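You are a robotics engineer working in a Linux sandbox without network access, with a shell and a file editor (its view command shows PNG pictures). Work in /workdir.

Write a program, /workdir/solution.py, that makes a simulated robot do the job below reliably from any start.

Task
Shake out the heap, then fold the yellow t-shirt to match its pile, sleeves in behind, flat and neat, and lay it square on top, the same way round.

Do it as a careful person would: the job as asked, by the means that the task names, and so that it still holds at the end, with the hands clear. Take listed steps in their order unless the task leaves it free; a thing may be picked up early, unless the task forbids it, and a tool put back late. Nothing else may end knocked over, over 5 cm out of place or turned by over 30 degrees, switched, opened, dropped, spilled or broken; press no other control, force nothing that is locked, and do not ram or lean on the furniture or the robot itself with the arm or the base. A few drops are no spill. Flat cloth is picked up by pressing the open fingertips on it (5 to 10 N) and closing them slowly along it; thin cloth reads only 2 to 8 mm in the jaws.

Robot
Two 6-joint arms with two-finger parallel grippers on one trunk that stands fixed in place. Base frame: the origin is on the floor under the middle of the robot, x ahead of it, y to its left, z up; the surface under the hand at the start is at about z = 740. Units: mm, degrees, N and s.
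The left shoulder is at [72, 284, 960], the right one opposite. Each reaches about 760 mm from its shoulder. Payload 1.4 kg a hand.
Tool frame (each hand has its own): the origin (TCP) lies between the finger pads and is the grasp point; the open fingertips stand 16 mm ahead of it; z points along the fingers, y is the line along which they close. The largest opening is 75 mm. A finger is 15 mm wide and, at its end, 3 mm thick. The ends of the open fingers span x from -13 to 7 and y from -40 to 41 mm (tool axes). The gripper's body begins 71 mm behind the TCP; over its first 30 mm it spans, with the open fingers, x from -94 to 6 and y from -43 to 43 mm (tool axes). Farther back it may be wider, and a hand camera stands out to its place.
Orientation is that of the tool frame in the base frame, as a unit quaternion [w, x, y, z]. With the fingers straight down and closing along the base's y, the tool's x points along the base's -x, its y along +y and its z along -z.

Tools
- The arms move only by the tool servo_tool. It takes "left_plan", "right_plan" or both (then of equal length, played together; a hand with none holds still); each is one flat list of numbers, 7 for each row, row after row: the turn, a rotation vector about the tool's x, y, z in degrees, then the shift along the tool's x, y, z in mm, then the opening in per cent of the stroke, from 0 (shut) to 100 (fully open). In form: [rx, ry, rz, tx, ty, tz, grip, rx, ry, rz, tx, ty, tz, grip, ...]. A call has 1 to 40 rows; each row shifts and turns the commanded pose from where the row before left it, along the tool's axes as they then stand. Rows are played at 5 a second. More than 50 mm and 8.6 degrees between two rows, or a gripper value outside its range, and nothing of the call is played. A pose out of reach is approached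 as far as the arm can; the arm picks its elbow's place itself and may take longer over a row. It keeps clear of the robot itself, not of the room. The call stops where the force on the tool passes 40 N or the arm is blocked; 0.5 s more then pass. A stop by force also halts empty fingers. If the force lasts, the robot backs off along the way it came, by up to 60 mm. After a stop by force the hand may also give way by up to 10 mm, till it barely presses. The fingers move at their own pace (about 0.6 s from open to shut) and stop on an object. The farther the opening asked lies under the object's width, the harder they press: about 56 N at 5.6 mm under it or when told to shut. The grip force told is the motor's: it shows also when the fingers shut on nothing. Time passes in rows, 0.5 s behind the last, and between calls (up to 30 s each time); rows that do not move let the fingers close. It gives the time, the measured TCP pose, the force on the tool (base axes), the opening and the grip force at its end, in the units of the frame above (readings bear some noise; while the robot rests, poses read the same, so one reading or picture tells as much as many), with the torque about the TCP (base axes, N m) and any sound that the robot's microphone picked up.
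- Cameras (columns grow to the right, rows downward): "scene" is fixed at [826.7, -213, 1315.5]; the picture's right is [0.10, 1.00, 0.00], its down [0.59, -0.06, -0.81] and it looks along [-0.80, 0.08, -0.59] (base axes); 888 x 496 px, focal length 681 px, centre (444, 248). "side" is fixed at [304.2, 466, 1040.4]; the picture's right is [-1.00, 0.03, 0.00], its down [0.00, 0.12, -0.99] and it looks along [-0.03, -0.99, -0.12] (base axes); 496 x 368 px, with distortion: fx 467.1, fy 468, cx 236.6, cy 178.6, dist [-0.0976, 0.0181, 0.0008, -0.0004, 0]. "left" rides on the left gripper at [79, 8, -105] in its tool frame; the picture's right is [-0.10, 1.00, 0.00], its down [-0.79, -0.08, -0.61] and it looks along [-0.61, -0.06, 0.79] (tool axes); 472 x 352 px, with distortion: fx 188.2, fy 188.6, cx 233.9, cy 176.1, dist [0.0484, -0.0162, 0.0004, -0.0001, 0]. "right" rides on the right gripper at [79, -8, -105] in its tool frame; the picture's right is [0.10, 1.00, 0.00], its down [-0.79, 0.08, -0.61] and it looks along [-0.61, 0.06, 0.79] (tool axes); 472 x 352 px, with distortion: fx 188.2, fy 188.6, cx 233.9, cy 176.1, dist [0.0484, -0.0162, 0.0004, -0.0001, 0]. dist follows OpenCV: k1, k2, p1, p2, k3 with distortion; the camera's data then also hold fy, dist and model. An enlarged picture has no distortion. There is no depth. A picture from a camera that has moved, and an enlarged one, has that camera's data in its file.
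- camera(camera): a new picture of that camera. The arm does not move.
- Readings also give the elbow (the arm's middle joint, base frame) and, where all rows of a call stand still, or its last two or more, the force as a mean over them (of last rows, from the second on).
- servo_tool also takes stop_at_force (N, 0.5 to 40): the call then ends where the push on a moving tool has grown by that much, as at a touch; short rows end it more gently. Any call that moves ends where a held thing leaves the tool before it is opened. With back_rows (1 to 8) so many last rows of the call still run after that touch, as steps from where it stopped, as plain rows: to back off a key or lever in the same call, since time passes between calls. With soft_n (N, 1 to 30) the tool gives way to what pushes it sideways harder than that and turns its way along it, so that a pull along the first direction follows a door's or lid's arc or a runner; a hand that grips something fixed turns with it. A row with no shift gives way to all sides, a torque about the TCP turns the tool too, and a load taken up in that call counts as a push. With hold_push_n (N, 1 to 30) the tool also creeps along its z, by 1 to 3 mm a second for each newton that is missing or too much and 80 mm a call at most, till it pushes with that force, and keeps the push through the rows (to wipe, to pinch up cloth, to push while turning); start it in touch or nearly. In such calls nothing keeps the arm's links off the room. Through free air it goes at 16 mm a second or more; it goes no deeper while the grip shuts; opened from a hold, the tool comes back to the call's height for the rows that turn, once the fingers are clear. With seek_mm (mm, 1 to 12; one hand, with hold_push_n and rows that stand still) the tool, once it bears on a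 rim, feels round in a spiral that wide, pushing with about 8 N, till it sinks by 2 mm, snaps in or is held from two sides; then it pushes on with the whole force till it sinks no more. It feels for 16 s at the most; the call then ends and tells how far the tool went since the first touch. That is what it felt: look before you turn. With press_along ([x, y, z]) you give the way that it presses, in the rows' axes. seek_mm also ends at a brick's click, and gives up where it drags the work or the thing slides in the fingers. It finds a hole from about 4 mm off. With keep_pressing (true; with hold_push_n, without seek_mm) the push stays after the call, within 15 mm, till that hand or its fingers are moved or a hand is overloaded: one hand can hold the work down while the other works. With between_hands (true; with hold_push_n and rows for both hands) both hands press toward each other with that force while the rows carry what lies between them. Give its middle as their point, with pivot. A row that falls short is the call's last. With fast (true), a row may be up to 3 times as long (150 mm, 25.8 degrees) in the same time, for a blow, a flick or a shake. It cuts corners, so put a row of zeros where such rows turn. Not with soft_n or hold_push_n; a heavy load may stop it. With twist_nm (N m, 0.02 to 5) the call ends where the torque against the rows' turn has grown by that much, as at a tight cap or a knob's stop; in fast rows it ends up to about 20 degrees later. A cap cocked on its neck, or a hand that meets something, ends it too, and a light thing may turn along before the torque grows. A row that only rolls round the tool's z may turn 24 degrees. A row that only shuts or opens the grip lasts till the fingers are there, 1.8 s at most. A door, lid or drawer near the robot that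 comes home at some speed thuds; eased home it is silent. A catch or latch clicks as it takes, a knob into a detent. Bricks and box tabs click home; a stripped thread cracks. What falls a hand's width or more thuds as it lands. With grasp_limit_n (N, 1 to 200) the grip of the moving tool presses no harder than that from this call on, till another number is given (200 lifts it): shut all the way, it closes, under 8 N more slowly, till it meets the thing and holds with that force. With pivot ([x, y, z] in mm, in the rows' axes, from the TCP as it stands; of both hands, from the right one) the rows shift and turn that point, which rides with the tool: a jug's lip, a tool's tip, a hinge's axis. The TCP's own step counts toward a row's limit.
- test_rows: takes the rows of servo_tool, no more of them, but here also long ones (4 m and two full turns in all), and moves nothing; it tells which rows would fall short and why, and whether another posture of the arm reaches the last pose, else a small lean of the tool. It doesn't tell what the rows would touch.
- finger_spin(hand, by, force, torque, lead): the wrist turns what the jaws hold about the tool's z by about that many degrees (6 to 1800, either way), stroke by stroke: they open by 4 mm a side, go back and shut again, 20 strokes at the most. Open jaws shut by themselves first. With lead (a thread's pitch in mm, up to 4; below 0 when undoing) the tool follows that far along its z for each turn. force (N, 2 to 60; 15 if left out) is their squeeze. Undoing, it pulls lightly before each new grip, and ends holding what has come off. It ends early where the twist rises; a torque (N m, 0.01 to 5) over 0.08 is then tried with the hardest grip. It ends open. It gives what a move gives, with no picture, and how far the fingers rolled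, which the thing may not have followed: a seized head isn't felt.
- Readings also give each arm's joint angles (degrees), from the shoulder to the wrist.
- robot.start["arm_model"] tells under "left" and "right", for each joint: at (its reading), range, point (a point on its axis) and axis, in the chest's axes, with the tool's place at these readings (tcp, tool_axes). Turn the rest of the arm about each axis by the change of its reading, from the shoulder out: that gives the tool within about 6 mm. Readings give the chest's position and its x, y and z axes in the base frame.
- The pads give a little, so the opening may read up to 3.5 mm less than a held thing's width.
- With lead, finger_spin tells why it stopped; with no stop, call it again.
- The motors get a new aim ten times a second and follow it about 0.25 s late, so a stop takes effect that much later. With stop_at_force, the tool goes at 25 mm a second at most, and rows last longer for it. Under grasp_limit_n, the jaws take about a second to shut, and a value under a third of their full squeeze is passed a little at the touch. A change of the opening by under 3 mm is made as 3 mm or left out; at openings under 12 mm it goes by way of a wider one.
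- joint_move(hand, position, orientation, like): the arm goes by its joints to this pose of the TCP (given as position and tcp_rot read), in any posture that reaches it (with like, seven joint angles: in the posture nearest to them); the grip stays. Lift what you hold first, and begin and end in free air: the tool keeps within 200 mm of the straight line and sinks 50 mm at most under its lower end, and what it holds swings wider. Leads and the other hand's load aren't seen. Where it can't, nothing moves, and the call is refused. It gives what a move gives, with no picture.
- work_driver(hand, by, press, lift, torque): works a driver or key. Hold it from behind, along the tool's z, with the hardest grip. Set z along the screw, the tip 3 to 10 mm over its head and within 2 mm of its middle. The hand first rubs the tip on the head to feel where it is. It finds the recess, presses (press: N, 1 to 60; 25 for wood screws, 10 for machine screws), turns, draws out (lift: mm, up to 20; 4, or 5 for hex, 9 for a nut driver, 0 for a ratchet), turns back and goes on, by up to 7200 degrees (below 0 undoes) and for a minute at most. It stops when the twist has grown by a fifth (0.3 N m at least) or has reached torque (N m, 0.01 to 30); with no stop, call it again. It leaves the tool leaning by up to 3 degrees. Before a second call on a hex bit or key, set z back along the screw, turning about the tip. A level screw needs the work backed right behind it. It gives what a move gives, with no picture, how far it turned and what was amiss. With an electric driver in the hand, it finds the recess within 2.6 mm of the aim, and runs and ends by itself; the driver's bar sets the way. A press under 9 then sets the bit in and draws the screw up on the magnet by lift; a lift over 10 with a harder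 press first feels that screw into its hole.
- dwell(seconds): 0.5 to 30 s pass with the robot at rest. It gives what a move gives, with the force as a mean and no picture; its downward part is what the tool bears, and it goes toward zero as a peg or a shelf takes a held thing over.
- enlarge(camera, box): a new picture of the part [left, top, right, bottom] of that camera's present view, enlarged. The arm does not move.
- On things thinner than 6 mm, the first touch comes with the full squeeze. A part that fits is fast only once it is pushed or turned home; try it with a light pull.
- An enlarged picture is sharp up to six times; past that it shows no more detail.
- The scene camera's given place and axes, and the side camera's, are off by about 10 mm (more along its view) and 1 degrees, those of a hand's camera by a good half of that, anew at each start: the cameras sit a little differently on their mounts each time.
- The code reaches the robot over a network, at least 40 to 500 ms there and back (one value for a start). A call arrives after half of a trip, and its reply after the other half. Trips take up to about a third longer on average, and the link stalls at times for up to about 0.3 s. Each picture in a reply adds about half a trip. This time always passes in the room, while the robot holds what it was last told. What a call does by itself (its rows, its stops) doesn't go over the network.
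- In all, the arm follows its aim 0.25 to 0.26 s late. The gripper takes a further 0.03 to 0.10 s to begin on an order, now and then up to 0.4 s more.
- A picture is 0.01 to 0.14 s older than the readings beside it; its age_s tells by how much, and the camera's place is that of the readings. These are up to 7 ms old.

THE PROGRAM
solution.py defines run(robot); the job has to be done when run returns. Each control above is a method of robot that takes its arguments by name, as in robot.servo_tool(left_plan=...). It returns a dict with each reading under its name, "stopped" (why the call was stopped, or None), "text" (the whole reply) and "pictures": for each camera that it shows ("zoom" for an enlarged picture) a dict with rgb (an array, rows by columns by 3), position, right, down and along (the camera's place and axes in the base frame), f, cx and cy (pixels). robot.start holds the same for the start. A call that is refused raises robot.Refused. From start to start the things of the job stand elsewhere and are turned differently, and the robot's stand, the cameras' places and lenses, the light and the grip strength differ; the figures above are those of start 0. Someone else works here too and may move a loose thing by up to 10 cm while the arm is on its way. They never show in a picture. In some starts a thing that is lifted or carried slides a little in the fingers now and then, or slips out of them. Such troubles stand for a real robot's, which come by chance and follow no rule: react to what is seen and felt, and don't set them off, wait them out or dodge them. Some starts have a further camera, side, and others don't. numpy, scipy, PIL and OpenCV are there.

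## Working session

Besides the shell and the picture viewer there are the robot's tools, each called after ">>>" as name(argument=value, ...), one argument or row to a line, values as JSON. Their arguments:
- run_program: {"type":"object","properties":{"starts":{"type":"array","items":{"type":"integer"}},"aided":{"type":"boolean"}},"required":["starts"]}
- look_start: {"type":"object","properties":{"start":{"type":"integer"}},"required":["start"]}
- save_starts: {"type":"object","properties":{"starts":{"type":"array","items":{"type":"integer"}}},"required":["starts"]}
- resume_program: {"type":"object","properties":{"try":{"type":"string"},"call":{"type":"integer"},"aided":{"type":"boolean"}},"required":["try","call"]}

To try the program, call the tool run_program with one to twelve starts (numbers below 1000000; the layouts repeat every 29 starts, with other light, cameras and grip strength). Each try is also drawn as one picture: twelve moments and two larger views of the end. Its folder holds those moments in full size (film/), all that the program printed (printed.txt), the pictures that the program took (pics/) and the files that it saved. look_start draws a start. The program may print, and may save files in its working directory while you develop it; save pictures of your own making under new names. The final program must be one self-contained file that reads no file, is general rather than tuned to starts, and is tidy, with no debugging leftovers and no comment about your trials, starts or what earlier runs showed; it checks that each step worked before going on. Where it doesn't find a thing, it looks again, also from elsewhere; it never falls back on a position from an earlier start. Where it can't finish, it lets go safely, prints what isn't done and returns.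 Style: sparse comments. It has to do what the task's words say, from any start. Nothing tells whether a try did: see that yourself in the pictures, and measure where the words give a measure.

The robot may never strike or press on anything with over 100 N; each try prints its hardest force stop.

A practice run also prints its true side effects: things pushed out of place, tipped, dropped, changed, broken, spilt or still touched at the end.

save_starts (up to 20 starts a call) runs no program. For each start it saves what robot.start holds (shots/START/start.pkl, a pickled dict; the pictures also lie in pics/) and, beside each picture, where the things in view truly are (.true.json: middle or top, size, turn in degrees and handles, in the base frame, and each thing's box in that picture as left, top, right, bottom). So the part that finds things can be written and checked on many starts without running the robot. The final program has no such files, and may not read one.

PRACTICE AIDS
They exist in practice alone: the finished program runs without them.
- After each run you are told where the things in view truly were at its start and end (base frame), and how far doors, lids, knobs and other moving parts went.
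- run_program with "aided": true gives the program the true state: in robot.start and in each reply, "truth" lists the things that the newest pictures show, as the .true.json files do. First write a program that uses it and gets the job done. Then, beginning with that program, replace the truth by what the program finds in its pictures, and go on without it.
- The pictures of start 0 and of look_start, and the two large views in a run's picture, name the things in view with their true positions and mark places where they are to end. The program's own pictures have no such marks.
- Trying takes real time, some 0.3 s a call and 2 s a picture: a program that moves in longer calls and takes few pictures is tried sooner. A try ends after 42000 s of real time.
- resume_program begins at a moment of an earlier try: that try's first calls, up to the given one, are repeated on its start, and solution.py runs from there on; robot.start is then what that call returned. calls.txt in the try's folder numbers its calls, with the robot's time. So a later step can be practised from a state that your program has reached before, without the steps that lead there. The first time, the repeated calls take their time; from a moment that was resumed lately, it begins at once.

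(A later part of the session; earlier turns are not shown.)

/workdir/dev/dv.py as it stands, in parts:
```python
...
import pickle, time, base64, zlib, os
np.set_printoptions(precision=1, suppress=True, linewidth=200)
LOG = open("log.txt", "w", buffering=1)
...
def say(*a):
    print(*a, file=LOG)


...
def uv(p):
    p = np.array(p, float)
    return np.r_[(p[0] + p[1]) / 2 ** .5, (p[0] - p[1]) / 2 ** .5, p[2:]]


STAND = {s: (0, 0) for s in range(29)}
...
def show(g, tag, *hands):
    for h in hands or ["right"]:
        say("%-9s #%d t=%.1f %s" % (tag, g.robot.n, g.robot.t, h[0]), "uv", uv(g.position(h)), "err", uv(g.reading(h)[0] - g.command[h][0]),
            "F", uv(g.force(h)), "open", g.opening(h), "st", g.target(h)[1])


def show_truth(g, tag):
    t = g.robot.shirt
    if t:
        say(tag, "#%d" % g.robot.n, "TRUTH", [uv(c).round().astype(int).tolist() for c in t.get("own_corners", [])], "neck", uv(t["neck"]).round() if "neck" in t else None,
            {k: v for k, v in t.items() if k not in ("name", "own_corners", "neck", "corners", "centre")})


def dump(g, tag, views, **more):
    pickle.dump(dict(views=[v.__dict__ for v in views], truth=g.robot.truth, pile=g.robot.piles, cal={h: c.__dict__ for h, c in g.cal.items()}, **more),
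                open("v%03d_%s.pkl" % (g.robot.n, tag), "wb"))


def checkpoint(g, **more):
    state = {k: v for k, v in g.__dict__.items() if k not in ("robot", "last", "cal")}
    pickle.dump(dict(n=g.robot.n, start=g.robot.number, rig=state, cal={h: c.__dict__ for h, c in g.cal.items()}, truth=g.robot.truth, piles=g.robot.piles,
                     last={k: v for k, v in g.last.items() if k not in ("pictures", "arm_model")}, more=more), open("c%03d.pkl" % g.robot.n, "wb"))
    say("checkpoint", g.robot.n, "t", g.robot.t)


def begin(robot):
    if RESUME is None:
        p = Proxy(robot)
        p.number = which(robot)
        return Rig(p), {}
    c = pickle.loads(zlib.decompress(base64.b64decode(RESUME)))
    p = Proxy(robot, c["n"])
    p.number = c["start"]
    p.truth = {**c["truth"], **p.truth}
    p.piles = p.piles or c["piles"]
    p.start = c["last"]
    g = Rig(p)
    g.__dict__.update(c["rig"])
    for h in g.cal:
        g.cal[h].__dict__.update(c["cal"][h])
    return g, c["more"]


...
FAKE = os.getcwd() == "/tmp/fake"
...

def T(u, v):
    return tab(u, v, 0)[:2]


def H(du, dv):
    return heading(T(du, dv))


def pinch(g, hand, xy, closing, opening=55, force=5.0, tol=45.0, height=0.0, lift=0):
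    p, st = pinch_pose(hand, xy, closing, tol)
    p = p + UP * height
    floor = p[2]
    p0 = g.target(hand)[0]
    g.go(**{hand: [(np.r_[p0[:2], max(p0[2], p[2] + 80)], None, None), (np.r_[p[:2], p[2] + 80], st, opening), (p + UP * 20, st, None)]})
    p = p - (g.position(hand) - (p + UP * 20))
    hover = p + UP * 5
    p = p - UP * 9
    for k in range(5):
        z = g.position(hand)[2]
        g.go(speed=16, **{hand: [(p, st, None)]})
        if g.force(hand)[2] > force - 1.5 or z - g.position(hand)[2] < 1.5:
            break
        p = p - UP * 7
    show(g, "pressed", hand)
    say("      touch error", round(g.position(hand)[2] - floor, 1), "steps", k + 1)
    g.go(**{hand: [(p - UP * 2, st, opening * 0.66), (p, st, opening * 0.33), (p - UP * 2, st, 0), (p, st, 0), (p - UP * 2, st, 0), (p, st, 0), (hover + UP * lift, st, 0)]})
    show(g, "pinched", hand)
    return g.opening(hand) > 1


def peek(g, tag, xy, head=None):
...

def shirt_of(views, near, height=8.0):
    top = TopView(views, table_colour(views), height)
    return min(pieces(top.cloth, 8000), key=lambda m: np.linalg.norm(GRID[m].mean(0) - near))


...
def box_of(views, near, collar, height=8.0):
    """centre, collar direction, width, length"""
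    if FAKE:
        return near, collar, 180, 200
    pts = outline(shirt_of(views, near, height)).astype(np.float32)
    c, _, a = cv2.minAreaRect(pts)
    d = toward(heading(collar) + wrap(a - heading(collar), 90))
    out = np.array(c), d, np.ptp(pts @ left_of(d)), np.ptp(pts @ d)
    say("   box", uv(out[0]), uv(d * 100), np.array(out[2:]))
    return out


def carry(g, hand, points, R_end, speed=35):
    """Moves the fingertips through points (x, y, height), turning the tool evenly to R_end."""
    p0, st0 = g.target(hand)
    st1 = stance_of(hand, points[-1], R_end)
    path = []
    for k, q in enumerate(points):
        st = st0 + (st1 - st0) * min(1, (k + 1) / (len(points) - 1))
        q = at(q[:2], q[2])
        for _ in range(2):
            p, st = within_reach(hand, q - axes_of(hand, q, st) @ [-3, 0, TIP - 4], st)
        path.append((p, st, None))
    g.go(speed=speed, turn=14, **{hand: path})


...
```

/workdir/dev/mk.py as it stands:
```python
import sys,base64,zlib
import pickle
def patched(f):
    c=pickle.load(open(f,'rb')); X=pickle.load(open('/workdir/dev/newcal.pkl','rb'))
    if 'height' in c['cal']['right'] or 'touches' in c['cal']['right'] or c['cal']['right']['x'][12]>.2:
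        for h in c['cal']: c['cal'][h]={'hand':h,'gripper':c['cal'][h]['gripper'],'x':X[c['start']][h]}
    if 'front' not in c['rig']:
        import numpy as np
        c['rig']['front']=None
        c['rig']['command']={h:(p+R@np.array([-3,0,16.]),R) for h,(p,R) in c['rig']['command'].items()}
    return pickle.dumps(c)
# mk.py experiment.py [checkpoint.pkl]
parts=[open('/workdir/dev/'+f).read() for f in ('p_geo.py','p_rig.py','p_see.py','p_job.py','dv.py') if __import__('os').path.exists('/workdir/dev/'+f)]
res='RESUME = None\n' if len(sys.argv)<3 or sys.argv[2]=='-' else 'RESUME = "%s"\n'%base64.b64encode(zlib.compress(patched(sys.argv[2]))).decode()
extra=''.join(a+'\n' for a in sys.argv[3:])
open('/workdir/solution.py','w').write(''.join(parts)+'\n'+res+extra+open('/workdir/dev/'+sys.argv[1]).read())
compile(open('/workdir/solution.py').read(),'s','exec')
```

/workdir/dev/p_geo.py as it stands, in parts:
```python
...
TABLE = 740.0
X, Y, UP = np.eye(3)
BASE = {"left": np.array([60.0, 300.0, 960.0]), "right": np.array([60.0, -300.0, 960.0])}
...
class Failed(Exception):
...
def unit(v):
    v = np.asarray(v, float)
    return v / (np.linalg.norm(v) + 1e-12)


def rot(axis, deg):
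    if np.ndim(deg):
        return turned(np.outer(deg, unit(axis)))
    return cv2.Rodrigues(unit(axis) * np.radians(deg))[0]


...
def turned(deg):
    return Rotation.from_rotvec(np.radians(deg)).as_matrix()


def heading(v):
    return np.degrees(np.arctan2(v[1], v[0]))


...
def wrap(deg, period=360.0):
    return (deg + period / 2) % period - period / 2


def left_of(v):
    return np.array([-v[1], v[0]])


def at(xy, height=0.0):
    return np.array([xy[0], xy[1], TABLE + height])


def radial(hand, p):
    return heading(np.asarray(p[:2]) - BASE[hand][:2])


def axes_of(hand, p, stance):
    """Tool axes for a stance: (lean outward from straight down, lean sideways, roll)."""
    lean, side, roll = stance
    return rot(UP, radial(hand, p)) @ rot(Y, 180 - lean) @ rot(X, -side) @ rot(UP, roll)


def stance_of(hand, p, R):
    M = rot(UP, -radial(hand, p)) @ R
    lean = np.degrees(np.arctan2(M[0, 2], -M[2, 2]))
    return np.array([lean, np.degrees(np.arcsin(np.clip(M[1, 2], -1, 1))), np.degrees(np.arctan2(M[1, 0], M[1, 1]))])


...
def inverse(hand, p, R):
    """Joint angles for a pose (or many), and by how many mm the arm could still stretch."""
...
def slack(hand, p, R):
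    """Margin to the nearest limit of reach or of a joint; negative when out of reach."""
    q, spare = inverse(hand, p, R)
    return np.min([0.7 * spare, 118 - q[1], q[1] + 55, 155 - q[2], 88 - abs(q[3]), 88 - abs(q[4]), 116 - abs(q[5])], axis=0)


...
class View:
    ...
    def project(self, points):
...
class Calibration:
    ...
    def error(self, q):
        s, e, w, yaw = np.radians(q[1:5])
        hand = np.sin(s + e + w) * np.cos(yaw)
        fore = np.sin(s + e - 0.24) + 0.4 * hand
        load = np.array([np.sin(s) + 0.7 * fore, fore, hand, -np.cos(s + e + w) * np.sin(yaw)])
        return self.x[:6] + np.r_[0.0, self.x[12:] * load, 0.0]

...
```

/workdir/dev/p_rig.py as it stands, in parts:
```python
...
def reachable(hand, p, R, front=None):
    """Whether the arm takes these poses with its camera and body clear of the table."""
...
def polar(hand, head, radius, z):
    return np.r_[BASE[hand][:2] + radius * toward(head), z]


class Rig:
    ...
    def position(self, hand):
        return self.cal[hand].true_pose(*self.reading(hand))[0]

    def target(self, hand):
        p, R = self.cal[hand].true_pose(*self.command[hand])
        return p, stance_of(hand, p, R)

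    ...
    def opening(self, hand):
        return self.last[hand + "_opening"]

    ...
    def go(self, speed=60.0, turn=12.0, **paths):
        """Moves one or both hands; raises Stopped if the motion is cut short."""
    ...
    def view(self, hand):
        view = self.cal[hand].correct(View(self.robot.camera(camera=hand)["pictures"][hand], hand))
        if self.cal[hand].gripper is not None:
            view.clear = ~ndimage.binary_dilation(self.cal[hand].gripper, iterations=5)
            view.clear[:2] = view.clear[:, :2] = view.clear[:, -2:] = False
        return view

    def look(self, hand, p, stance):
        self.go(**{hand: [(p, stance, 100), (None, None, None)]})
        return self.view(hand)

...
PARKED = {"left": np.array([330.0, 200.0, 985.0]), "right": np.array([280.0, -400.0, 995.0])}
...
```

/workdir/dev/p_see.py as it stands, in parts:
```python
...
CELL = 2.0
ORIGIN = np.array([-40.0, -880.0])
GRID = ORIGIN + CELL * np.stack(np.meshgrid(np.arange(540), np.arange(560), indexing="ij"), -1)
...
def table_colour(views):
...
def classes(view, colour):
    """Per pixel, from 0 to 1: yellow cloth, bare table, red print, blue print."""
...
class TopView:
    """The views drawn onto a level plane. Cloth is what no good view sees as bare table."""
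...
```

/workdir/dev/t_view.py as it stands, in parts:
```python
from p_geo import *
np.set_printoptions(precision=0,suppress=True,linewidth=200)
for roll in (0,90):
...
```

View /workdir/v/a.jpg

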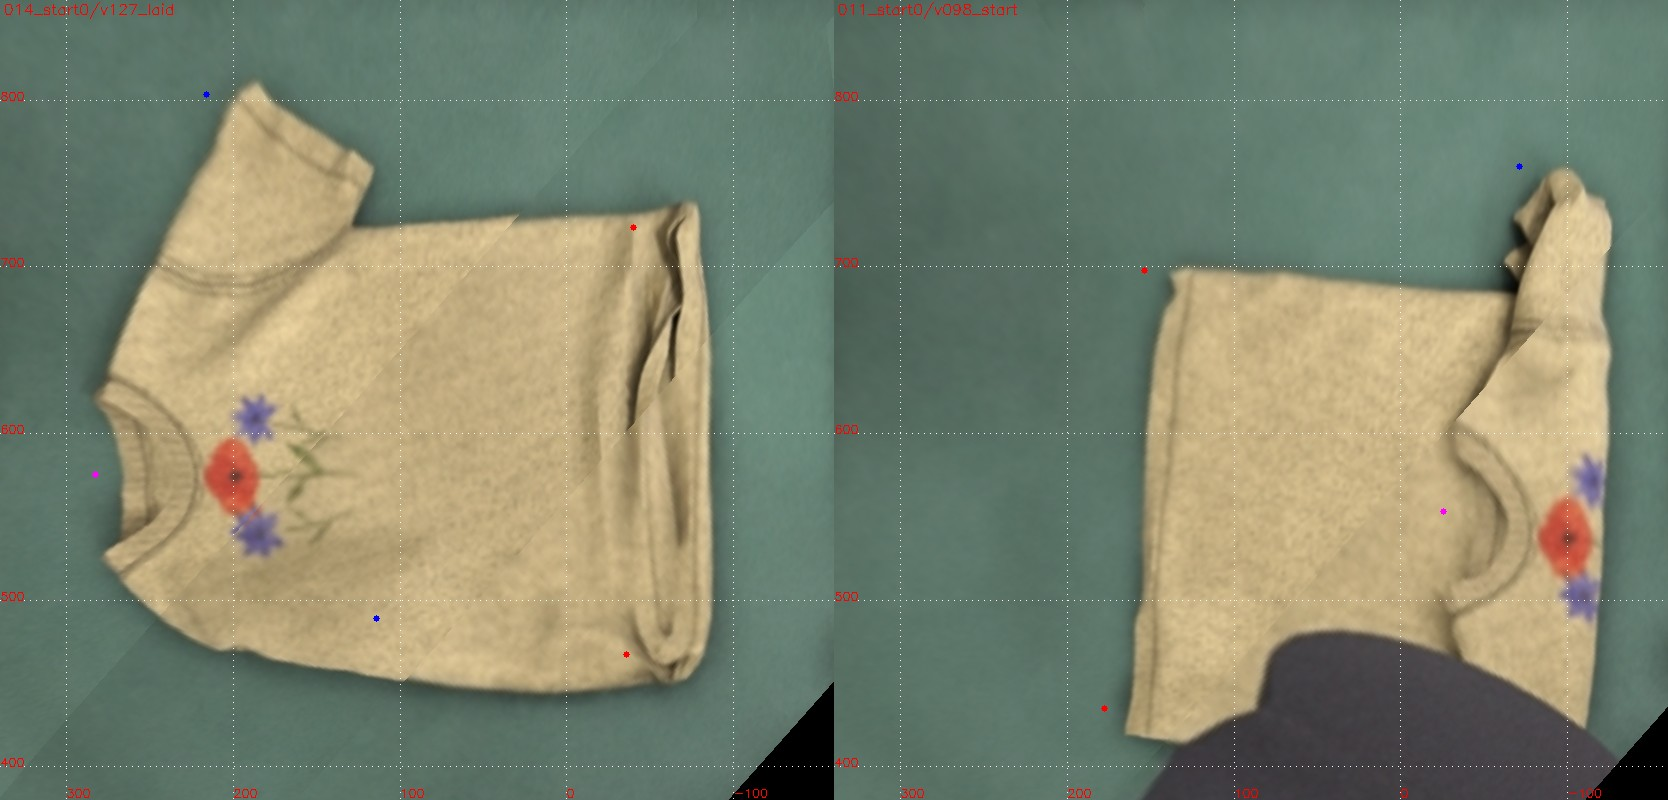

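```bash
cd /workdir/dev; cat >> p_see.py <<'E'


def misplacement(view, colour, mask, xy, height=3.0):
    """How far the mapped cloth near xy lies from where a close view shows it, and how well the two then agree."""
    reach, search = 28, 11
    i, j = np.round((xy - ORIGIN) / CELL).astype(int)
    patch = ORIGIN + CELL * (np.stack(np.mgrid[-reach:reach + 1, -reach:reach + 1], -1) + [i, j])
    u, w = np.moveaxis(view.project(np.dstack([patch, np.full(patch.shape[:2], TABLE + height)])).astype(np.float32), -1, 0)
    kinds = classes(view, colour)
    lit = view.rgb.max(2) > 0.25 * np.percentile(view.rgb, 90)
    seen = cv2.remap((kinds[..., 0] - kinds[..., 1]) * lit, u, w, cv2.INTER_LINEAR)
    size = reach + search
    mapped = np.pad(mask, size)[i:i + 2 * size + 1, j:j + 2 * size + 1].astype(np.float32) * 2 - 1
    score = cv2.matchTemplate(mapped, seen, cv2.TM_CCORR) / (np.abs(seen).sum() + 50)
    shifts = -CELL * np.stack(np.mgrid[-search:search + 1, -search:search + 1], -1)
    best = np.unravel_index(np.argmax(score - (shifts ** 2).sum(-1) * 1e-4), score.shape)
    return shifts[best], score[best]
E
cat > p_job.py <<'E'


# ---------------------------------------------------------------- handling cloth

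def tool_axes(closing, tilt=(0.0, 0.0)):
    """Fingers down and closing along a heading, then tilted by a horizontal vector of degrees."""
    return turned(np.r_[-left_of(tilt), 0]) @ rot(UP, closing - 90) @ rot(Y, 180)


class Hands(Rig):
    def pinch_pose(self, hand, xy, closing, tolerance=40.0, height=0.0, turn=0.0):
        """A pose with both fingertips on the cloth, closing along a heading or near it, with room to turn."""
        off, flip, tilt = (a.ravel() for a in np.meshgrid(np.arange(-90, 90, 7.5), (0, 180), np.arange(-64, 65, 4.0)))
        R = rot(UP, closing + off + flip - 90) @ rot(Y, 180 - tilt)
        p = at(xy, height) + np.outer(7.5 * np.abs(np.sin(np.radians(tilt))), UP)
        roll = inverse(hand, p, R)[0][5]
        good = reachable(hand, p, R, self.front) & (slack(hand, p - 20 * UP, R) > 3) & (slack(hand, p + 50 * UP, R) > 3) & (abs(roll) < 103)
        cost = (off / tolerance) ** 2 + (tilt / 35) ** 2 + (roll / 200) ** 2 + (np.maximum(abs(roll - turn) - 105, 0) / 30) ** 2
        k = np.argmin(np.where(good, cost, np.inf))
        return (p[k], stance_of(hand, p[k], R[k])) if good[k] else None

    def approach(self, poses, grips, above):
        paths = {}
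        for h, (p, stance) in poses.items():
            now = self.target(h)[0]
            paths[h] = [(np.r_[now[:2], max(now[2], p[2] + 90)], None, None), (p + 90 * UP, stance, grips[h]), (p + above * UP, None, None)]
        self.go(speed=75, turn=16, **paths)

    def aim(self, hand, p, mask, height=3.0):
        """The command that brings the hovering hand over p, by its own camera and its tracking error."""
        shift, agreement = misplacement(self.view(hand), self.colour, mask, p[:2], height)
        lag = self.position(hand) - self.target(hand)[0]
        self.note("aim", hand, shift, agreement, lag)
        if agreement < 0.6:
            raise Failed("the cloth is not where it was seen")
        return p + np.r_[shift - lag[:2], 0]

    def pressing(self, hand, p, depth):
        """The command that presses at p; a stretched arm would slide outward."""
        out = (p - BASE[hand])[:2]
        return p - depth * np.r_[unit(out) * np.interp(np.linalg.norm(out), [480, 700], [0, 0.5]), 1]

    def press(self, points, depth):
        for _ in range(4):
            self.go(speed=18, **{h: [(self.pressing(h, p, depth[h]), None, None)] for h, p in points.items()})
            short = [h for h in points if self.position(h)[2] - self.target(h)[0][2] < 11]
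            if not short:
                return
            depth.update({h: depth[h] + 8 for h in short})

    def pinch(self, mask, **grips):
        """Each grip is a place, the heading to close along and the opening. Tells whether all took hold."""
        poses = {h: self.pinch_pose(h, xy, closing, *rest) for h, (xy, closing, _, *rest) in grips.items()}
        if None in poses.values():
            raise Failed("the cloth lies out of reach")
        width = {h: g[2] / 0.75 for h, g in grips.items()}
        self.approach(poses, width, 28)
        points = {h: self.aim(h, p, mask) for h, (p, _) in poses.items()}
        depth = {h: np.interp(np.linalg.norm((p - BASE[h])[:2]), [350, 700], [9, 24]) for h, p in points.items()}
        self.press(points, depth)
        self.note("pressed", *points)
        self.go(**{h: [(self.pressing(h, p, depth[h] + 2 * (k % 2)), None, width[h] * max(0, 0.66 - 0.33 * k)) for k in range(6)]
                   + [(p + 12 * UP, None, 0)] for h, p in points.items()})
        self.note("pinched", *points)
        return self.holding(*points)

    def holding(self, *hands):
        return all(self.opening(h) > 0.6 for h in hands)

    def tilted(self, hand, p, tilt, turn=0.0):
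        """The stance at p that keeps the present closing heading, turned, and tilts the fingers."""
        R = axes_of(hand, *self.target(hand))
        upright = turned(np.degrees(np.arccos(-R[2, 2])) * unit(np.cross(R[:, 2], -UP))) @ R
        return stance_of(hand, p, tool_axes(heading(upright[:2, 1]) + turn, tilt))

    def let_go(self, away, *hands, width=36):
        """Opens a little and draws the fingers off sideways and up."""
        step = np.r_[away, 0]
        self.go(**{h: [(self.target(h)[0] + step * a + UP * b, None, width * c) for a, b, c in ((2, 0, 0.5), (4, 0, 1), (12, 6, 1), (22, 25, 1), (30, 80, 1))] for h in hands})

    def spread(self, left, across, apart, height):
        return {"left": at(left, height), "right": at(left + across * apart, height)}

    def span(self):
        return np.linalg.norm(self.position("left") - self.position("right"))

    def stretch(self, left, across, apart, height):
        """Draws the hands apart until the cloth holds them back; gives the taut width."""
        while apart < 580:
            self.go(**{h: [(p, None, None)] for h, p in self.spread(left, across, apart, height).items()})
            deficit = np.linalg.norm(self.target("left")[0] - self.target("right")[0]) - self.span()
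            self.note("stretch", apart, self.span())
            if deficit > 20 or not self.holding(*BASE):
                return self.span() - 0.4 * (deficit - 8)
            apart += 50
        return self.span()

    def shake_and_lay(self, end, back, length, apart, known):
        """Lifts what both hands hold, stretches and shakes it, and lays it out with the left hand finishing at end."""
        across = -left_of(back)
        start, top = end + back * (length + 45), length + 25
        now = {h: self.target(h)[0] for h in BASE}
        line = (now["right"] - now["left"])[:2]
        closing = {h: wrap(heading(across) - heading(line)) for h in BASE}
        def row(left, height, tilt=0.0):
            return {h: (p, self.tilted(h, p, back * tilt, closing[h]), None) for h, p in self.spread(left, across, apart, height).items()}
        def play(rows, **pace):
            self.go(**pace, **{h: [r[h] for r in rows] for h in BASE})
        middle = end + back * length * 0.6
        raised = {h: (now[h] + np.r_[(middle - now["left"][:2]) * 0.3, 140], None, None) for h in BASE}
        play([raised, row(middle, top + 15)], speed=55)
        closing = dict.fromkeys(BASE, 0.0)
        if not known:
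            apart = self.stretch(middle, across, apart + 25, top + 15) + 6
        self.note("hung", *BASE)
        if not self.holding(*BASE):
            raise Failed("the shirt slipped out of the fingers")
        play([row(middle, top + 75), row(middle, top + 5)] * 2, speed=130, turn=20)
        play([row(start + back * 10, top + 15), row(start - back * 25, top - 30), row(end + back * length * 0.5, length * 0.45, 15),
              row(end + back * 30, 35, 40), row(end, 7, 40)], speed=42)
        self.note("laid", *BASE)
        self.let_go(-back, *BASE)
        self.clear_left()

    def clear_left(self):
        p = self.target("left")[0]
        self.go(speed=90, turn=18, left=[(0.5 * (p + PARKED["left"]) + 30 * UP, (25, 0, 0), None), (PARKED["left"], (10, 0, 0), 100)])

    def survey(self, xy, near=-190, far=170):
        """Views from above of the table around xy."""
        head, radius = radial("right", xy), np.linalg.norm(xy - BASE["right"][:2])
        radii = np.clip(np.linspace(radius + near + 30, radius + far - 110, 3 if far - near > 300 else 2), 220, 500)
        now = self.target("right")[0]
        if now[2] < TABLE + 100:
            self.go(right=[(now + 90 * UP, None, None)])
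        return [self.look("right", polar("right", head, r, 1000), (0, 0, 0)) for r in radii]

    def fold(self, mask, grip, normal, origin, across, opening=30):
        """Turns the edge at grip, whose outward normal is given, over the line through origin."""
        edge = left_of(normal)
        turn = wrap(heading(edge - 2 * (edge @ across) * across) - heading(edge), 180)
        if not self.pinch(mask, right=(grip, heading(normal), opening, 30, 0, turn)):
            return False
        half = (origin - grip) @ across - 3
        points = [at(grip + across * half * (1 - np.cos(a)), 12 + max(0, 0.7 * half - 12) * np.sin(a)) for a in np.radians([50, 90, 130, 160, 180])]
        self.go(speed=35, turn=14, right=[(p, self.tilted("right", p, -across * 45 * k, turn * k), None) for p, k in zip(points, (0.2, 0.5, 0.8, 1, 1))])
        held = self.holding("right")
        self.note("folded", "right")
        self.let_go(across, "right")
        return held

    def slide(self, start, goal, turn, closing, height=4.0):
        """Presses the open fingertips on the cloth and slides it over the table, turning it."""
        p, stance = self.pinch_pose("right", start, closing, 200, height, turn)
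        self.approach({"right": (p, stance)}, {"right": 100}, 30)
        lag = np.r_[(self.position("right") - self.target("right")[0])[:2], 0]
        depth = {"right": np.interp(np.linalg.norm((p - BASE["right"])[:2]), [350, 700], [11, 28])}
        self.press({"right": p - lag}, depth)
        first = heading(axes_of("right", p, stance)[:2, 1])
        path = []
        for k in np.linspace(0, 1, 5)[1:]:
            q = at(start + (goal - start) * k, height)
            path.append((self.pressing("right", q, depth["right"]), stance_of("right", q, tool_axes(first + turn * k)), None))
        self.go(speed=24, turn=8, right=path)
        self.note("slid", "right")
        self.go(right=[(at(goal, height + 15), None, None), (at(goal, height + 90), None, None)])

    def note(self, *what):
        pass
E
python3 - <<'E'
s=open('/workdir/dev/dv.py').read()
a=s.index("def pinch(g, hand"); b=s.index("def shirt_of")
s=s[:a]+'''def peek(g, tag, xy, near=-190, far=170):
    views = g.survey(xy, near, far)
    dump(g, tag, views)
    show_truth(g, tag)
    checkpoint(g)
    return views


def note(g, tag, *what):
    if what and all(isinstance(w, str) and w in BASE for w in what):
        show(g, tag, *what)
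    else:
        say("   ", tag, *[np.round(w, 2) if isinstance(w, (float, np.floating)) else w for w in what])


Hands.note = note
if FAKE:
    misplacement = lambda *a: (np.zeros(2), 1.0)


'''+s[b:s.index("def carry")]
a=s.index("LOOKS ="); b=s.index("def T(u, v)")
s=s[:a]+s[b:]
s=s.replace("return Rig(p), {}","return Hands(p), {}").replace("g = Rig(p)","g = Hands(p)")
s=s.replace('''    return g, c["more"]
''','''    if g.front is None:
        g.front = np.r_[T(0, 1), 350 + STAND[p.number][1]]
        g.colour = {0: (-.23, .105), 1: (-.255, .107), 3: (-.282, .105), 5: (-.223, .133), 19: (-.26, .141)}[p.number]
    return g, c["more"]
''')
s=s.replace('''    top = TopView(views, table_colour(views), height)
''','''    if FAKE:
        return np.zeros(GRID.shape[:2], bool)
    top = TopView(views, table_colour(views), height)
''').replace("near, height=8.0):\n    if","near, height=4.0):\n    if")
s=s.replace('''    say("%-9s #%d t=%.1f %s"''','''    say("%-8s #%d t=%.1f %s"''').replace('''say(tag, "#%d" % g.robot.n, "TRUTH", [uv(c).round().astype(int).tolist() for c in t.get("own_corners", [])], "neck", uv(t["neck"]).round() if "neck" in t else None,
            {k: v for k, v in t.items() if k not in ("name", "own_corners", "neck", "corners", "centre")})''','''say("==", tag, "#%d" % g.robot.n, "t=%.0f" % g.robot.t, "top", t.get("top_z"), "open", t.get("lies_open"))''').replace('''    say("checkpoint", g.robot.n, "t", g.robot.t)\n''','')
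s=s.replace("np.set_printoptions(precision=1,","np.set_printoptions(precision=0,")
open('/workdir/dev/dv.py','w').write(s)
E
cat > e21.py <<'E'


def run(robot):
    g, _ = begin(robot)
    mask = shirt_of(peek(g, "before", T(100, 610)), T(100, 610))
    a, b = T(219, 488), T(229, 711)
    if g.pinch(mask, left=(a, H(.7, -.7), 30), right=(b, H(.88, .47), 30)):
        g.shake_and_lay(T(-60, 410), T(.985, .17), 360, np.linalg.norm(a - b) + 10, True)
    peek(g, "laid", T(110, 580))
E
python3 mk.py e21.py ../runs/014_start0/c127.pkl && python3 fake.py 0; cat /tmp/fake/log.txt | cut -c1-170
```

```text
== before #133 t=178 top 768.0 open 0.81
    aim left [0. 0.] 1.0 [-3.  1. -8.]
    aim right [0. 0.] 1.0 [-2. -0. -0.]
pressed  #140 t=184.1 l uv [220. 468. 691.] err [-2. -3. -8.] F [ 0.  0. 49.] open 30.0 st [ 43.  17. -19.]
pressed  #140 t=184.1 r uv [221. 701. 700.] err [-2. -1. -0.] F [ 0.  0. 35.] open 30.0 st [ 29. -22.  33.]
pinched  #141 t=186.3 l uv [219. 488. 749.] err [-2. -3. -8.] F [0. 0. 0.] open 3 st [ 43.  17. -19.]
pinched  #141 t=186.3 r uv [229. 711. 756.] err [-2. -1. -0.] F [0. 0. 0.] open 3 st [ 29. -22.  33.]
hung     #142 t=188.5 l uv [ 152.  448. 1133.] err [-0.  2. -7.] F [0. 0. 0.] open 3 st [ 64.  -0. -20.]
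hung     #142 t=188.5 r uv [ 111.  674. 1139.] err [-2. -2. -0.] F [0. 0. 0.] open 3 st [43. -0. 44.]Traceback (most recent call last):
  File "/workdir/dev/fake.py", line 49, in <module>
    f=Fake(int(n)); S.run(f); print('start',n,'time',f.t)
                    ~~~~~^^^
  File "/workdir/solution.py", line 887, in run
    g.shake_and_lay(T(-60, 410), T(.985, .17), 360, np.linalg.norm(a - b) + 10, True)
    ~~~~~~~~~~~~~~~^^^^^^^^^^^^^^^^^^^^^^^^^^^^^^^^^^^^^^^^^^^^^^^^^^^^^^^^^^^^^^^^^^
  File "/workdir/solution.py", line 655, in shake_and_lay
    play([row(start + back * 10, top + 15), row(start - back * 25, top - 30), row(end + back * length * 0.5, length * 0.45, 15),
    ~~~~^^^^^^^^^^^^^^^^^^^^^^^^^^^^^^^^^^^^^^^^^^^^^^^^^^^^^^^^^^^^^^^^^^^^^^^^^^^^^^^^^^^^^^^^^^^^^^^^^^^^^^^^^^^^^^^^^^^^^^^^
          row(end + back * 30, 35, 40), row(end, 7, 40)], speed=42)
          ^^^^^^^^^^^^^^^^^^^^^^^^^^^^^^^^^^^^^^^^^^^^^^^^^^^^^^^^^
  File "/workdir/solution.py", line 644, in play
    self.go(**pace, **{h: [r[h] for r in rows] for h in BASE})
    ~~~~~~~^^^^^^^^^^^^^^^^^^^^^^^^^^^^^^^^^^^^^^^^^^^^^^^^^^^
  File "/workdir/solution.py", line 379, in go
    raise Stopped("the arms would come too close")
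sol.Stopped: the arms would come too close
```

```bash
cd /workdir/dev && ls && cat p_geo.py
```

```text
M10.pkl
M13.pkl
M19.pkl
M21.pkl
M27.pkl
M28.pkl
MM10.pkl
MM13.pkl
MM19.pkl
MM21.pkl
MM27.pkl
MM28.pkl
X10.pkl
X19.pkl
X21.pkl
ba.py
ba2.py
dv.py
e1.py
e10.py
e11.py
e12.py
e14.py
e15.py
e16.py
e17.py
e2.py
e21.py
e3.py
e4.py
e5.py
fake.py
kin.py
ld.py
lib0.py
mcache.pkl
mk.py
mo.py
newcal.pkl
old
p_geo.py
p_job.py
p_rig.py
p_see.py
pics.py
piles.pkl
sh.py
t.py
t_cal.py
t_cal2.py
t_col.py
t_guard.py
t_lay.py
t_newcal.py
t_pile.py
t_seg.py
t_tri.py
t_tri2.py
t_tri3.py
t_tri4.py
t_view.py
vis.py
import re

import cv2
import numpy as np
from scipy import ndimage
from scipy.optimize import least_squares, minimize
from scipy.spatial.transform import Rotation

TABLE = 740.0
X, Y, UP = np.eye(3)
BASE = {"left": np.array([60.0, 300.0, 960.0]), "right": np.array([60.0, -300.0, 960.0])}
UPPER, FORE, ELBOW_KINK = 264.0, 252.2, 13.76
LINKS = np.array([[0, 0, UPPER], [-60.0, 0, 245.0], [0, 0, 74.0]])
# A hand's position is the point between its fingertips; all offsets are in tool axes.
TCP_TO_TIP = np.array([-3.0, 0.0, 16.0])
WRIST_TO_TIP = np.array([41.0, 0.0, 182.4])
FINGERTIPS = np.array([[7.3, -40.0, 0.0], [7.3, 40.0, 0.0]])


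class Failed(Exception):
    pass


class Stopped(Failed):
    pass


# ---------------------------------------------------------------- geometry

def unit(v):
    v = np.asarray(v, float)
    return v / (np.linalg.norm(v) + 1e-12)


def rot(axis, deg):
    if np.ndim(deg):
        return turned(np.outer(deg, unit(axis)))
    return cv2.Rodrigues(unit(axis) * np.radians(deg))[0]


def rotvec(R):
    return np.degrees(Rotation.from_matrix(R).as_rotvec())


def turned(deg):
    return Rotation.from_rotvec(np.radians(deg)).as_matrix()


def heading(v):
    return np.degrees(np.arctan2(v[1], v[0]))


def toward(deg):
    return np.array([np.cos(np.radians(deg)), np.sin(np.radians(deg))])


def wrap(deg, period=360.0):
    return (deg + period / 2) % period - period / 2


def left_of(v):
    return np.array([-v[1], v[0]])


def at(xy, height=0.0):
    return np.array([xy[0], xy[1], TABLE + height])


def radial(hand, p):
    return heading(np.asarray(p[:2]) - BASE[hand][:2])


def axes_of(hand, p, stance):
    """Tool axes for a stance: (lean outward from straight down, lean sideways, roll)."""
    lean, side, roll = stance
    return rot(UP, radial(hand, p)) @ rot(Y, 180 - lean) @ rot(X, -side) @ rot(UP, roll)


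def stance_of(hand, p, R):
    M = rot(UP, -radial(hand, p)) @ R
    lean = np.degrees(np.arctan2(M[0, 2], -M[2, 2]))
    return np.array([lean, np.degrees(np.arcsin(np.clip(M[1, 2], -1, 1))), np.degrees(np.arctan2(M[1, 0], M[1, 1]))])


def forward(hand, q):
    R = rot(UP, q[0])
    p = BASE[hand] + R @ [20.0, 0, 0]
    for angle, link in zip(q[1:4], LINKS):
        R = R @ rot(Y, angle)
        p = p + R @ link
    R = R @ rot(X, -q[4]) @ rot(UP, q[5])
    return p + R @ WRIST_TO_TIP, R


def inverse(hand, p, R):
    """Joint angles for a pose (or many), and by how many mm the arm could still stretch."""
    wx, wy, wz = (p - R @ WRIST_TO_TIP - BASE[hand]).T
    base = np.arctan2(wy, wx)
    x, y, up = np.moveaxis(R, (-2, -1), (0, 1))
    out, across = x * np.cos(base) + y * np.sin(base), y * np.cos(base) - x * np.sin(base)
    pitch = np.arctan2(out[2], up[2]) % (2 * np.pi)
    r = np.hypot(wx, wy) - 20 - 74 * np.sin(pitch)
    h = wz - 74 * np.cos(pitch)
    d = np.hypot(r, h)
    bend = np.arccos(np.clip((d * d - UPPER ** 2 - FORE ** 2) / (2 * UPPER * FORE), -1, 1))
    shoulder = np.arctan2(r, h) - np.arctan2(FORE * np.sin(bend), UPPER + FORE * np.cos(bend))
    elbow = bend + np.radians(ELBOW_KINK)
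    unrolled = out * np.cos(pitch) - up * np.sin(pitch)
    wrist = pitch - shoulder - elbow, np.arcsin(np.clip(across[2], -1, 1)), np.arctan2(-unrolled[1], unrolled[0])
    return np.degrees([base, shoulder, elbow, *wrist]), UPPER + FORE - d


def slack(hand, p, R):
    """Margin to the nearest limit of reach or of a joint; negative when out of reach."""
    q, spare = inverse(hand, p, R)
    return np.min([0.7 * spare, 118 - q[1], q[1] + 55, 155 - q[2], 88 - abs(q[3]), 88 - abs(q[4]), 116 - abs(q[5])], axis=0)


# ---------------------------------------------------------------- cameras

def orthonormal(M):
    u, _, vt = np.linalg.svd(M)
    return u @ vt


def nominal_mount(hand):
    s = 1.0 if hand == "left" else -1.0
    axes = np.array([[-0.0995 * s, 0.995, 0.0], [-0.787, -0.079 * s, -0.612], [-0.609, -0.061 * s, 0.791]])
    return np.array([82.0, 7.5 * s, -121.0]), orthonormal(axes.T)


class View:
    def __init__(self, picture, hand):
        self.hand = hand
        self.rgb = np.ascontiguousarray(picture["rgb"])
        self.K = np.array([[picture["f"], 0, picture["cx"]], [0, picture.get("fy", picture["f"]), picture["cy"]], [0, 0, 1.0]])
        self.dist = np.zeros(5) if picture.get("dist") is None else np.asarray(picture["dist"], float)
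        self.p = np.asarray(picture["position"], float)
        self.R = orthonormal(np.column_stack([picture["right"], picture["down"], picture["along"]]))
        place, axes = nominal_mount(hand)
        tool = self.R @ axes.T
        self.q = inverse(hand, self.p - tool @ place, tool)[0]

    def project(self, points):
        c = (np.asarray(points, float) - self.p) @ self.R
        z = np.maximum(c[..., 2], 1e-6)
        x, y = c[..., 0] / z, c[..., 1] / z
        r2 = x * x + y * y
        k1, k2, p1, p2 = self.dist[:4]
        s = 1 + k1 * r2 + k2 * r2 * r2
        u = self.K[0, 0] * (x * s + 2 * p1 * x * y + p2 * (r2 + 2 * x * x)) + self.K[0, 2]
        v = self.K[1, 1] * (y * s + p1 * (r2 + 2 * y * y) + 2 * p2 * x * y) + self.K[1, 2]
        return np.where((r2 < 2.6)[..., None], np.stack([u, v], -1), -1000.0)

    def bearings(self, pixels):
        xy = cv2.undistortPoints(np.asarray(pixels, float).reshape(-1, 1, 2), self.K, self.dist).reshape(-1, 2)
        b = np.column_stack([xy, np.ones(len(xy))])
        return b / np.linalg.norm(b, axis=1, keepdims=True)

    def on_plane(self, pixels, height=0.0):
        rays = self.bearings(pixels) @ self.R.T
        return self.p[:2] + rays[:, :2] * ((TABLE + height - self.p[2]) / np.minimum(rays[:, 2:], -1e-3))


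class Calibration:
    """Joint offsets, sag under gravity and the camera's seat, found from the hand's own pictures."""

    SPREAD = np.r_[1.5, 0.03, 0.8, 1.8, 1.5, 3.5, [7.0] * 3, [0.4] * 3, 0.02, [0.15] * 3]
    MEAN = np.r_[np.zeros(14), 0.6, -0.55]

    def __init__(self, hand):
        self.hand = hand
        self.x = self.MEAN.copy()
        self.gripper = None

    def error(self, q):
        s, e, w, yaw = np.radians(q[1:5])
        hand = np.sin(s + e + w) * np.cos(yaw)
        fore = np.sin(s + e - 0.24) + 0.4 * hand
        load = np.array([np.sin(s) + 0.7 * fore, fore, hand, -np.cos(s + e + w) * np.sin(yaw)])
        return self.x[:6] + np.r_[0.0, self.x[12:] * load, 0.0]

    def true_pose(self, p, R):
        q = inverse(self.hand, p, R)[0]
        return forward(self.hand, q + self.error(q))

    def read_pose(self, p, R):
        q = inverse(self.hand, p, R)[0]
        return forward(self.hand, q - self.error(q))

    def mount(self):
        place, axes = nominal_mount(self.hand)
        return place + self.x[6:9], turned(self.x[9:12]) @ axes

    def correct(self, view):
        p, R = forward(self.hand, view.q + self.error(view.q))
        place, axes = self.mount()
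        view.p, view.R = p + R @ place, R @ axes
        return view


def calibrate(cals, views):
    """Fits both arms at once so that their pictures agree; the right arm's base defines the frame."""
    tips = {}
    for hand, cal in cals.items():
        own = [v for v in views if v.hand == hand]
        cal.gripper = gripper_mask(own)
        tips[hand] = own[0].bearings(fingertips(cal.gripper))
    i, j, a, b = matches(views, cals)

    def residuals(x):
        rest = [x[len(x) // 2] * 50]
        for (hand, cal), part in zip(cals.items(), np.split(x, 2)):
            cal.x = part
            place, axes = cal.mount()
            rest += [*np.cross(FINGERTIPS - place, tips[hand] @ axes.T).ravel() * 3, *(part - cal.MEAN) / cal.SPREAD * 3]
        for v in views:
            cals[v.hand].correct(v)
        P, R = np.array([v.p for v in views]), np.array([v.R for v in views])
        ra, rb = np.einsum("nij,nj->ni", R[i], a), np.einsum("nij,nj->ni", R[j], b)
        na, nb = np.cross(P[i] - P[j], ra), np.cross(P[i] - P[j], rb)
        return 190 * np.sum(na * rb, 1) / np.sqrt(np.sum(na * na + nb * nb, 1) + 1), rest

    x = np.tile(Calibration.MEAN, 2)
    for scale in (4.0, 1.5, 0.7):
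        def robust(x):
            off, rest = residuals(x)
            return np.r_[np.sign(off) * scale * np.sqrt(np.log1p((off / scale) ** 2)), rest]
        x = least_squares(robust, x, x_scale=np.tile(Calibration.SPREAD, 2), max_nfev=8).x
    return np.percentile(np.abs(residuals(x)[0]), 40)


def gripper_mask(views):
    """The hand's own parts: dark and unchanged through all the views."""
    stack = np.array([cv2.GaussianBlur(v.rgb, (3, 3), 0) for v in views]).astype(np.float32)
    stack /= np.percentile(stack, 90)
    dark = np.percentile(stack.max(3), 75, axis=0)
    level = cv2.threshold((np.clip(dark, 0, 1) * 255).astype(np.uint8), 0, 1, cv2.THRESH_OTSU)[1]
    labels, _ = ndimage.label(level == 0)
    h, w = labels.shape
    return ndimage.binary_fill_holes(labels == np.bincount(labels[-h // 5:, w // 3:-w // 3].ravel())[1:].argmax() + 1)


def fingertips(gripper):
    top = np.where(gripper.any(0), gripper.argmax(0), len(gripper))
    middle = int(np.mean(np.nonzero(top < top.min() + 60)))
    tips = []
    for side in (np.arange(middle), np.arange(middle, len(top))):
        row = top[side].min()
        tips.append([side[top[side] <= row + 2].mean(), row - 0.5])
    return np.array(tips)


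def matches(views, cals):
    free = {h: (~ndimage.binary_dilation(c.gripper, iterations=4)).astype(np.uint8) for h, c in cals.items()}
    sift = cv2.SIFT_create(1200, contrastThreshold=0.008)
    found = []
    for v in views:
        points, d = sift.detectAndCompute(cv2.cvtColor(v.rgb, cv2.COLOR_RGB2GRAY), free[v.hand])
        found.append((v.bearings(np.array([k.pt for k in points]) - 0.25), np.sqrt(d / d.sum(1, keepdims=True))))
    pairs = []
    for i, (bi, di) in enumerate(found):
        for j, (bj, dj) in enumerate(found[:i]):
            m = np.array([(a.queryIdx, a.trainIdx) for a, b in cv2.BFMatcher().knnMatch(di, dj, k=2) if a.distance < 0.78 * b.distance])
            if len(m) < 12:
                continue
            a, b = bi[m[:, 0]], bj[m[:, 1]]
            _, good = cv2.findEssentialMat(a[:, :2] / a[:, 2:], b[:, :2] / b[:, 2:], np.eye(3), cv2.RANSAC, 0.999, 1 / 190)
            if good is not None and good.sum() >= 10:
                keep = np.nonzero(good.ravel())[0]
                keep = keep[::1 + len(keep) // 50]
                pairs += [(i, j, a[k], b[k]) for k in keep]
    if len(pairs) < 100:
        raise Failed("too few landmarks to calibrate the hand camera")
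    return [np.array(column) for column in zip(*pairs)]
```

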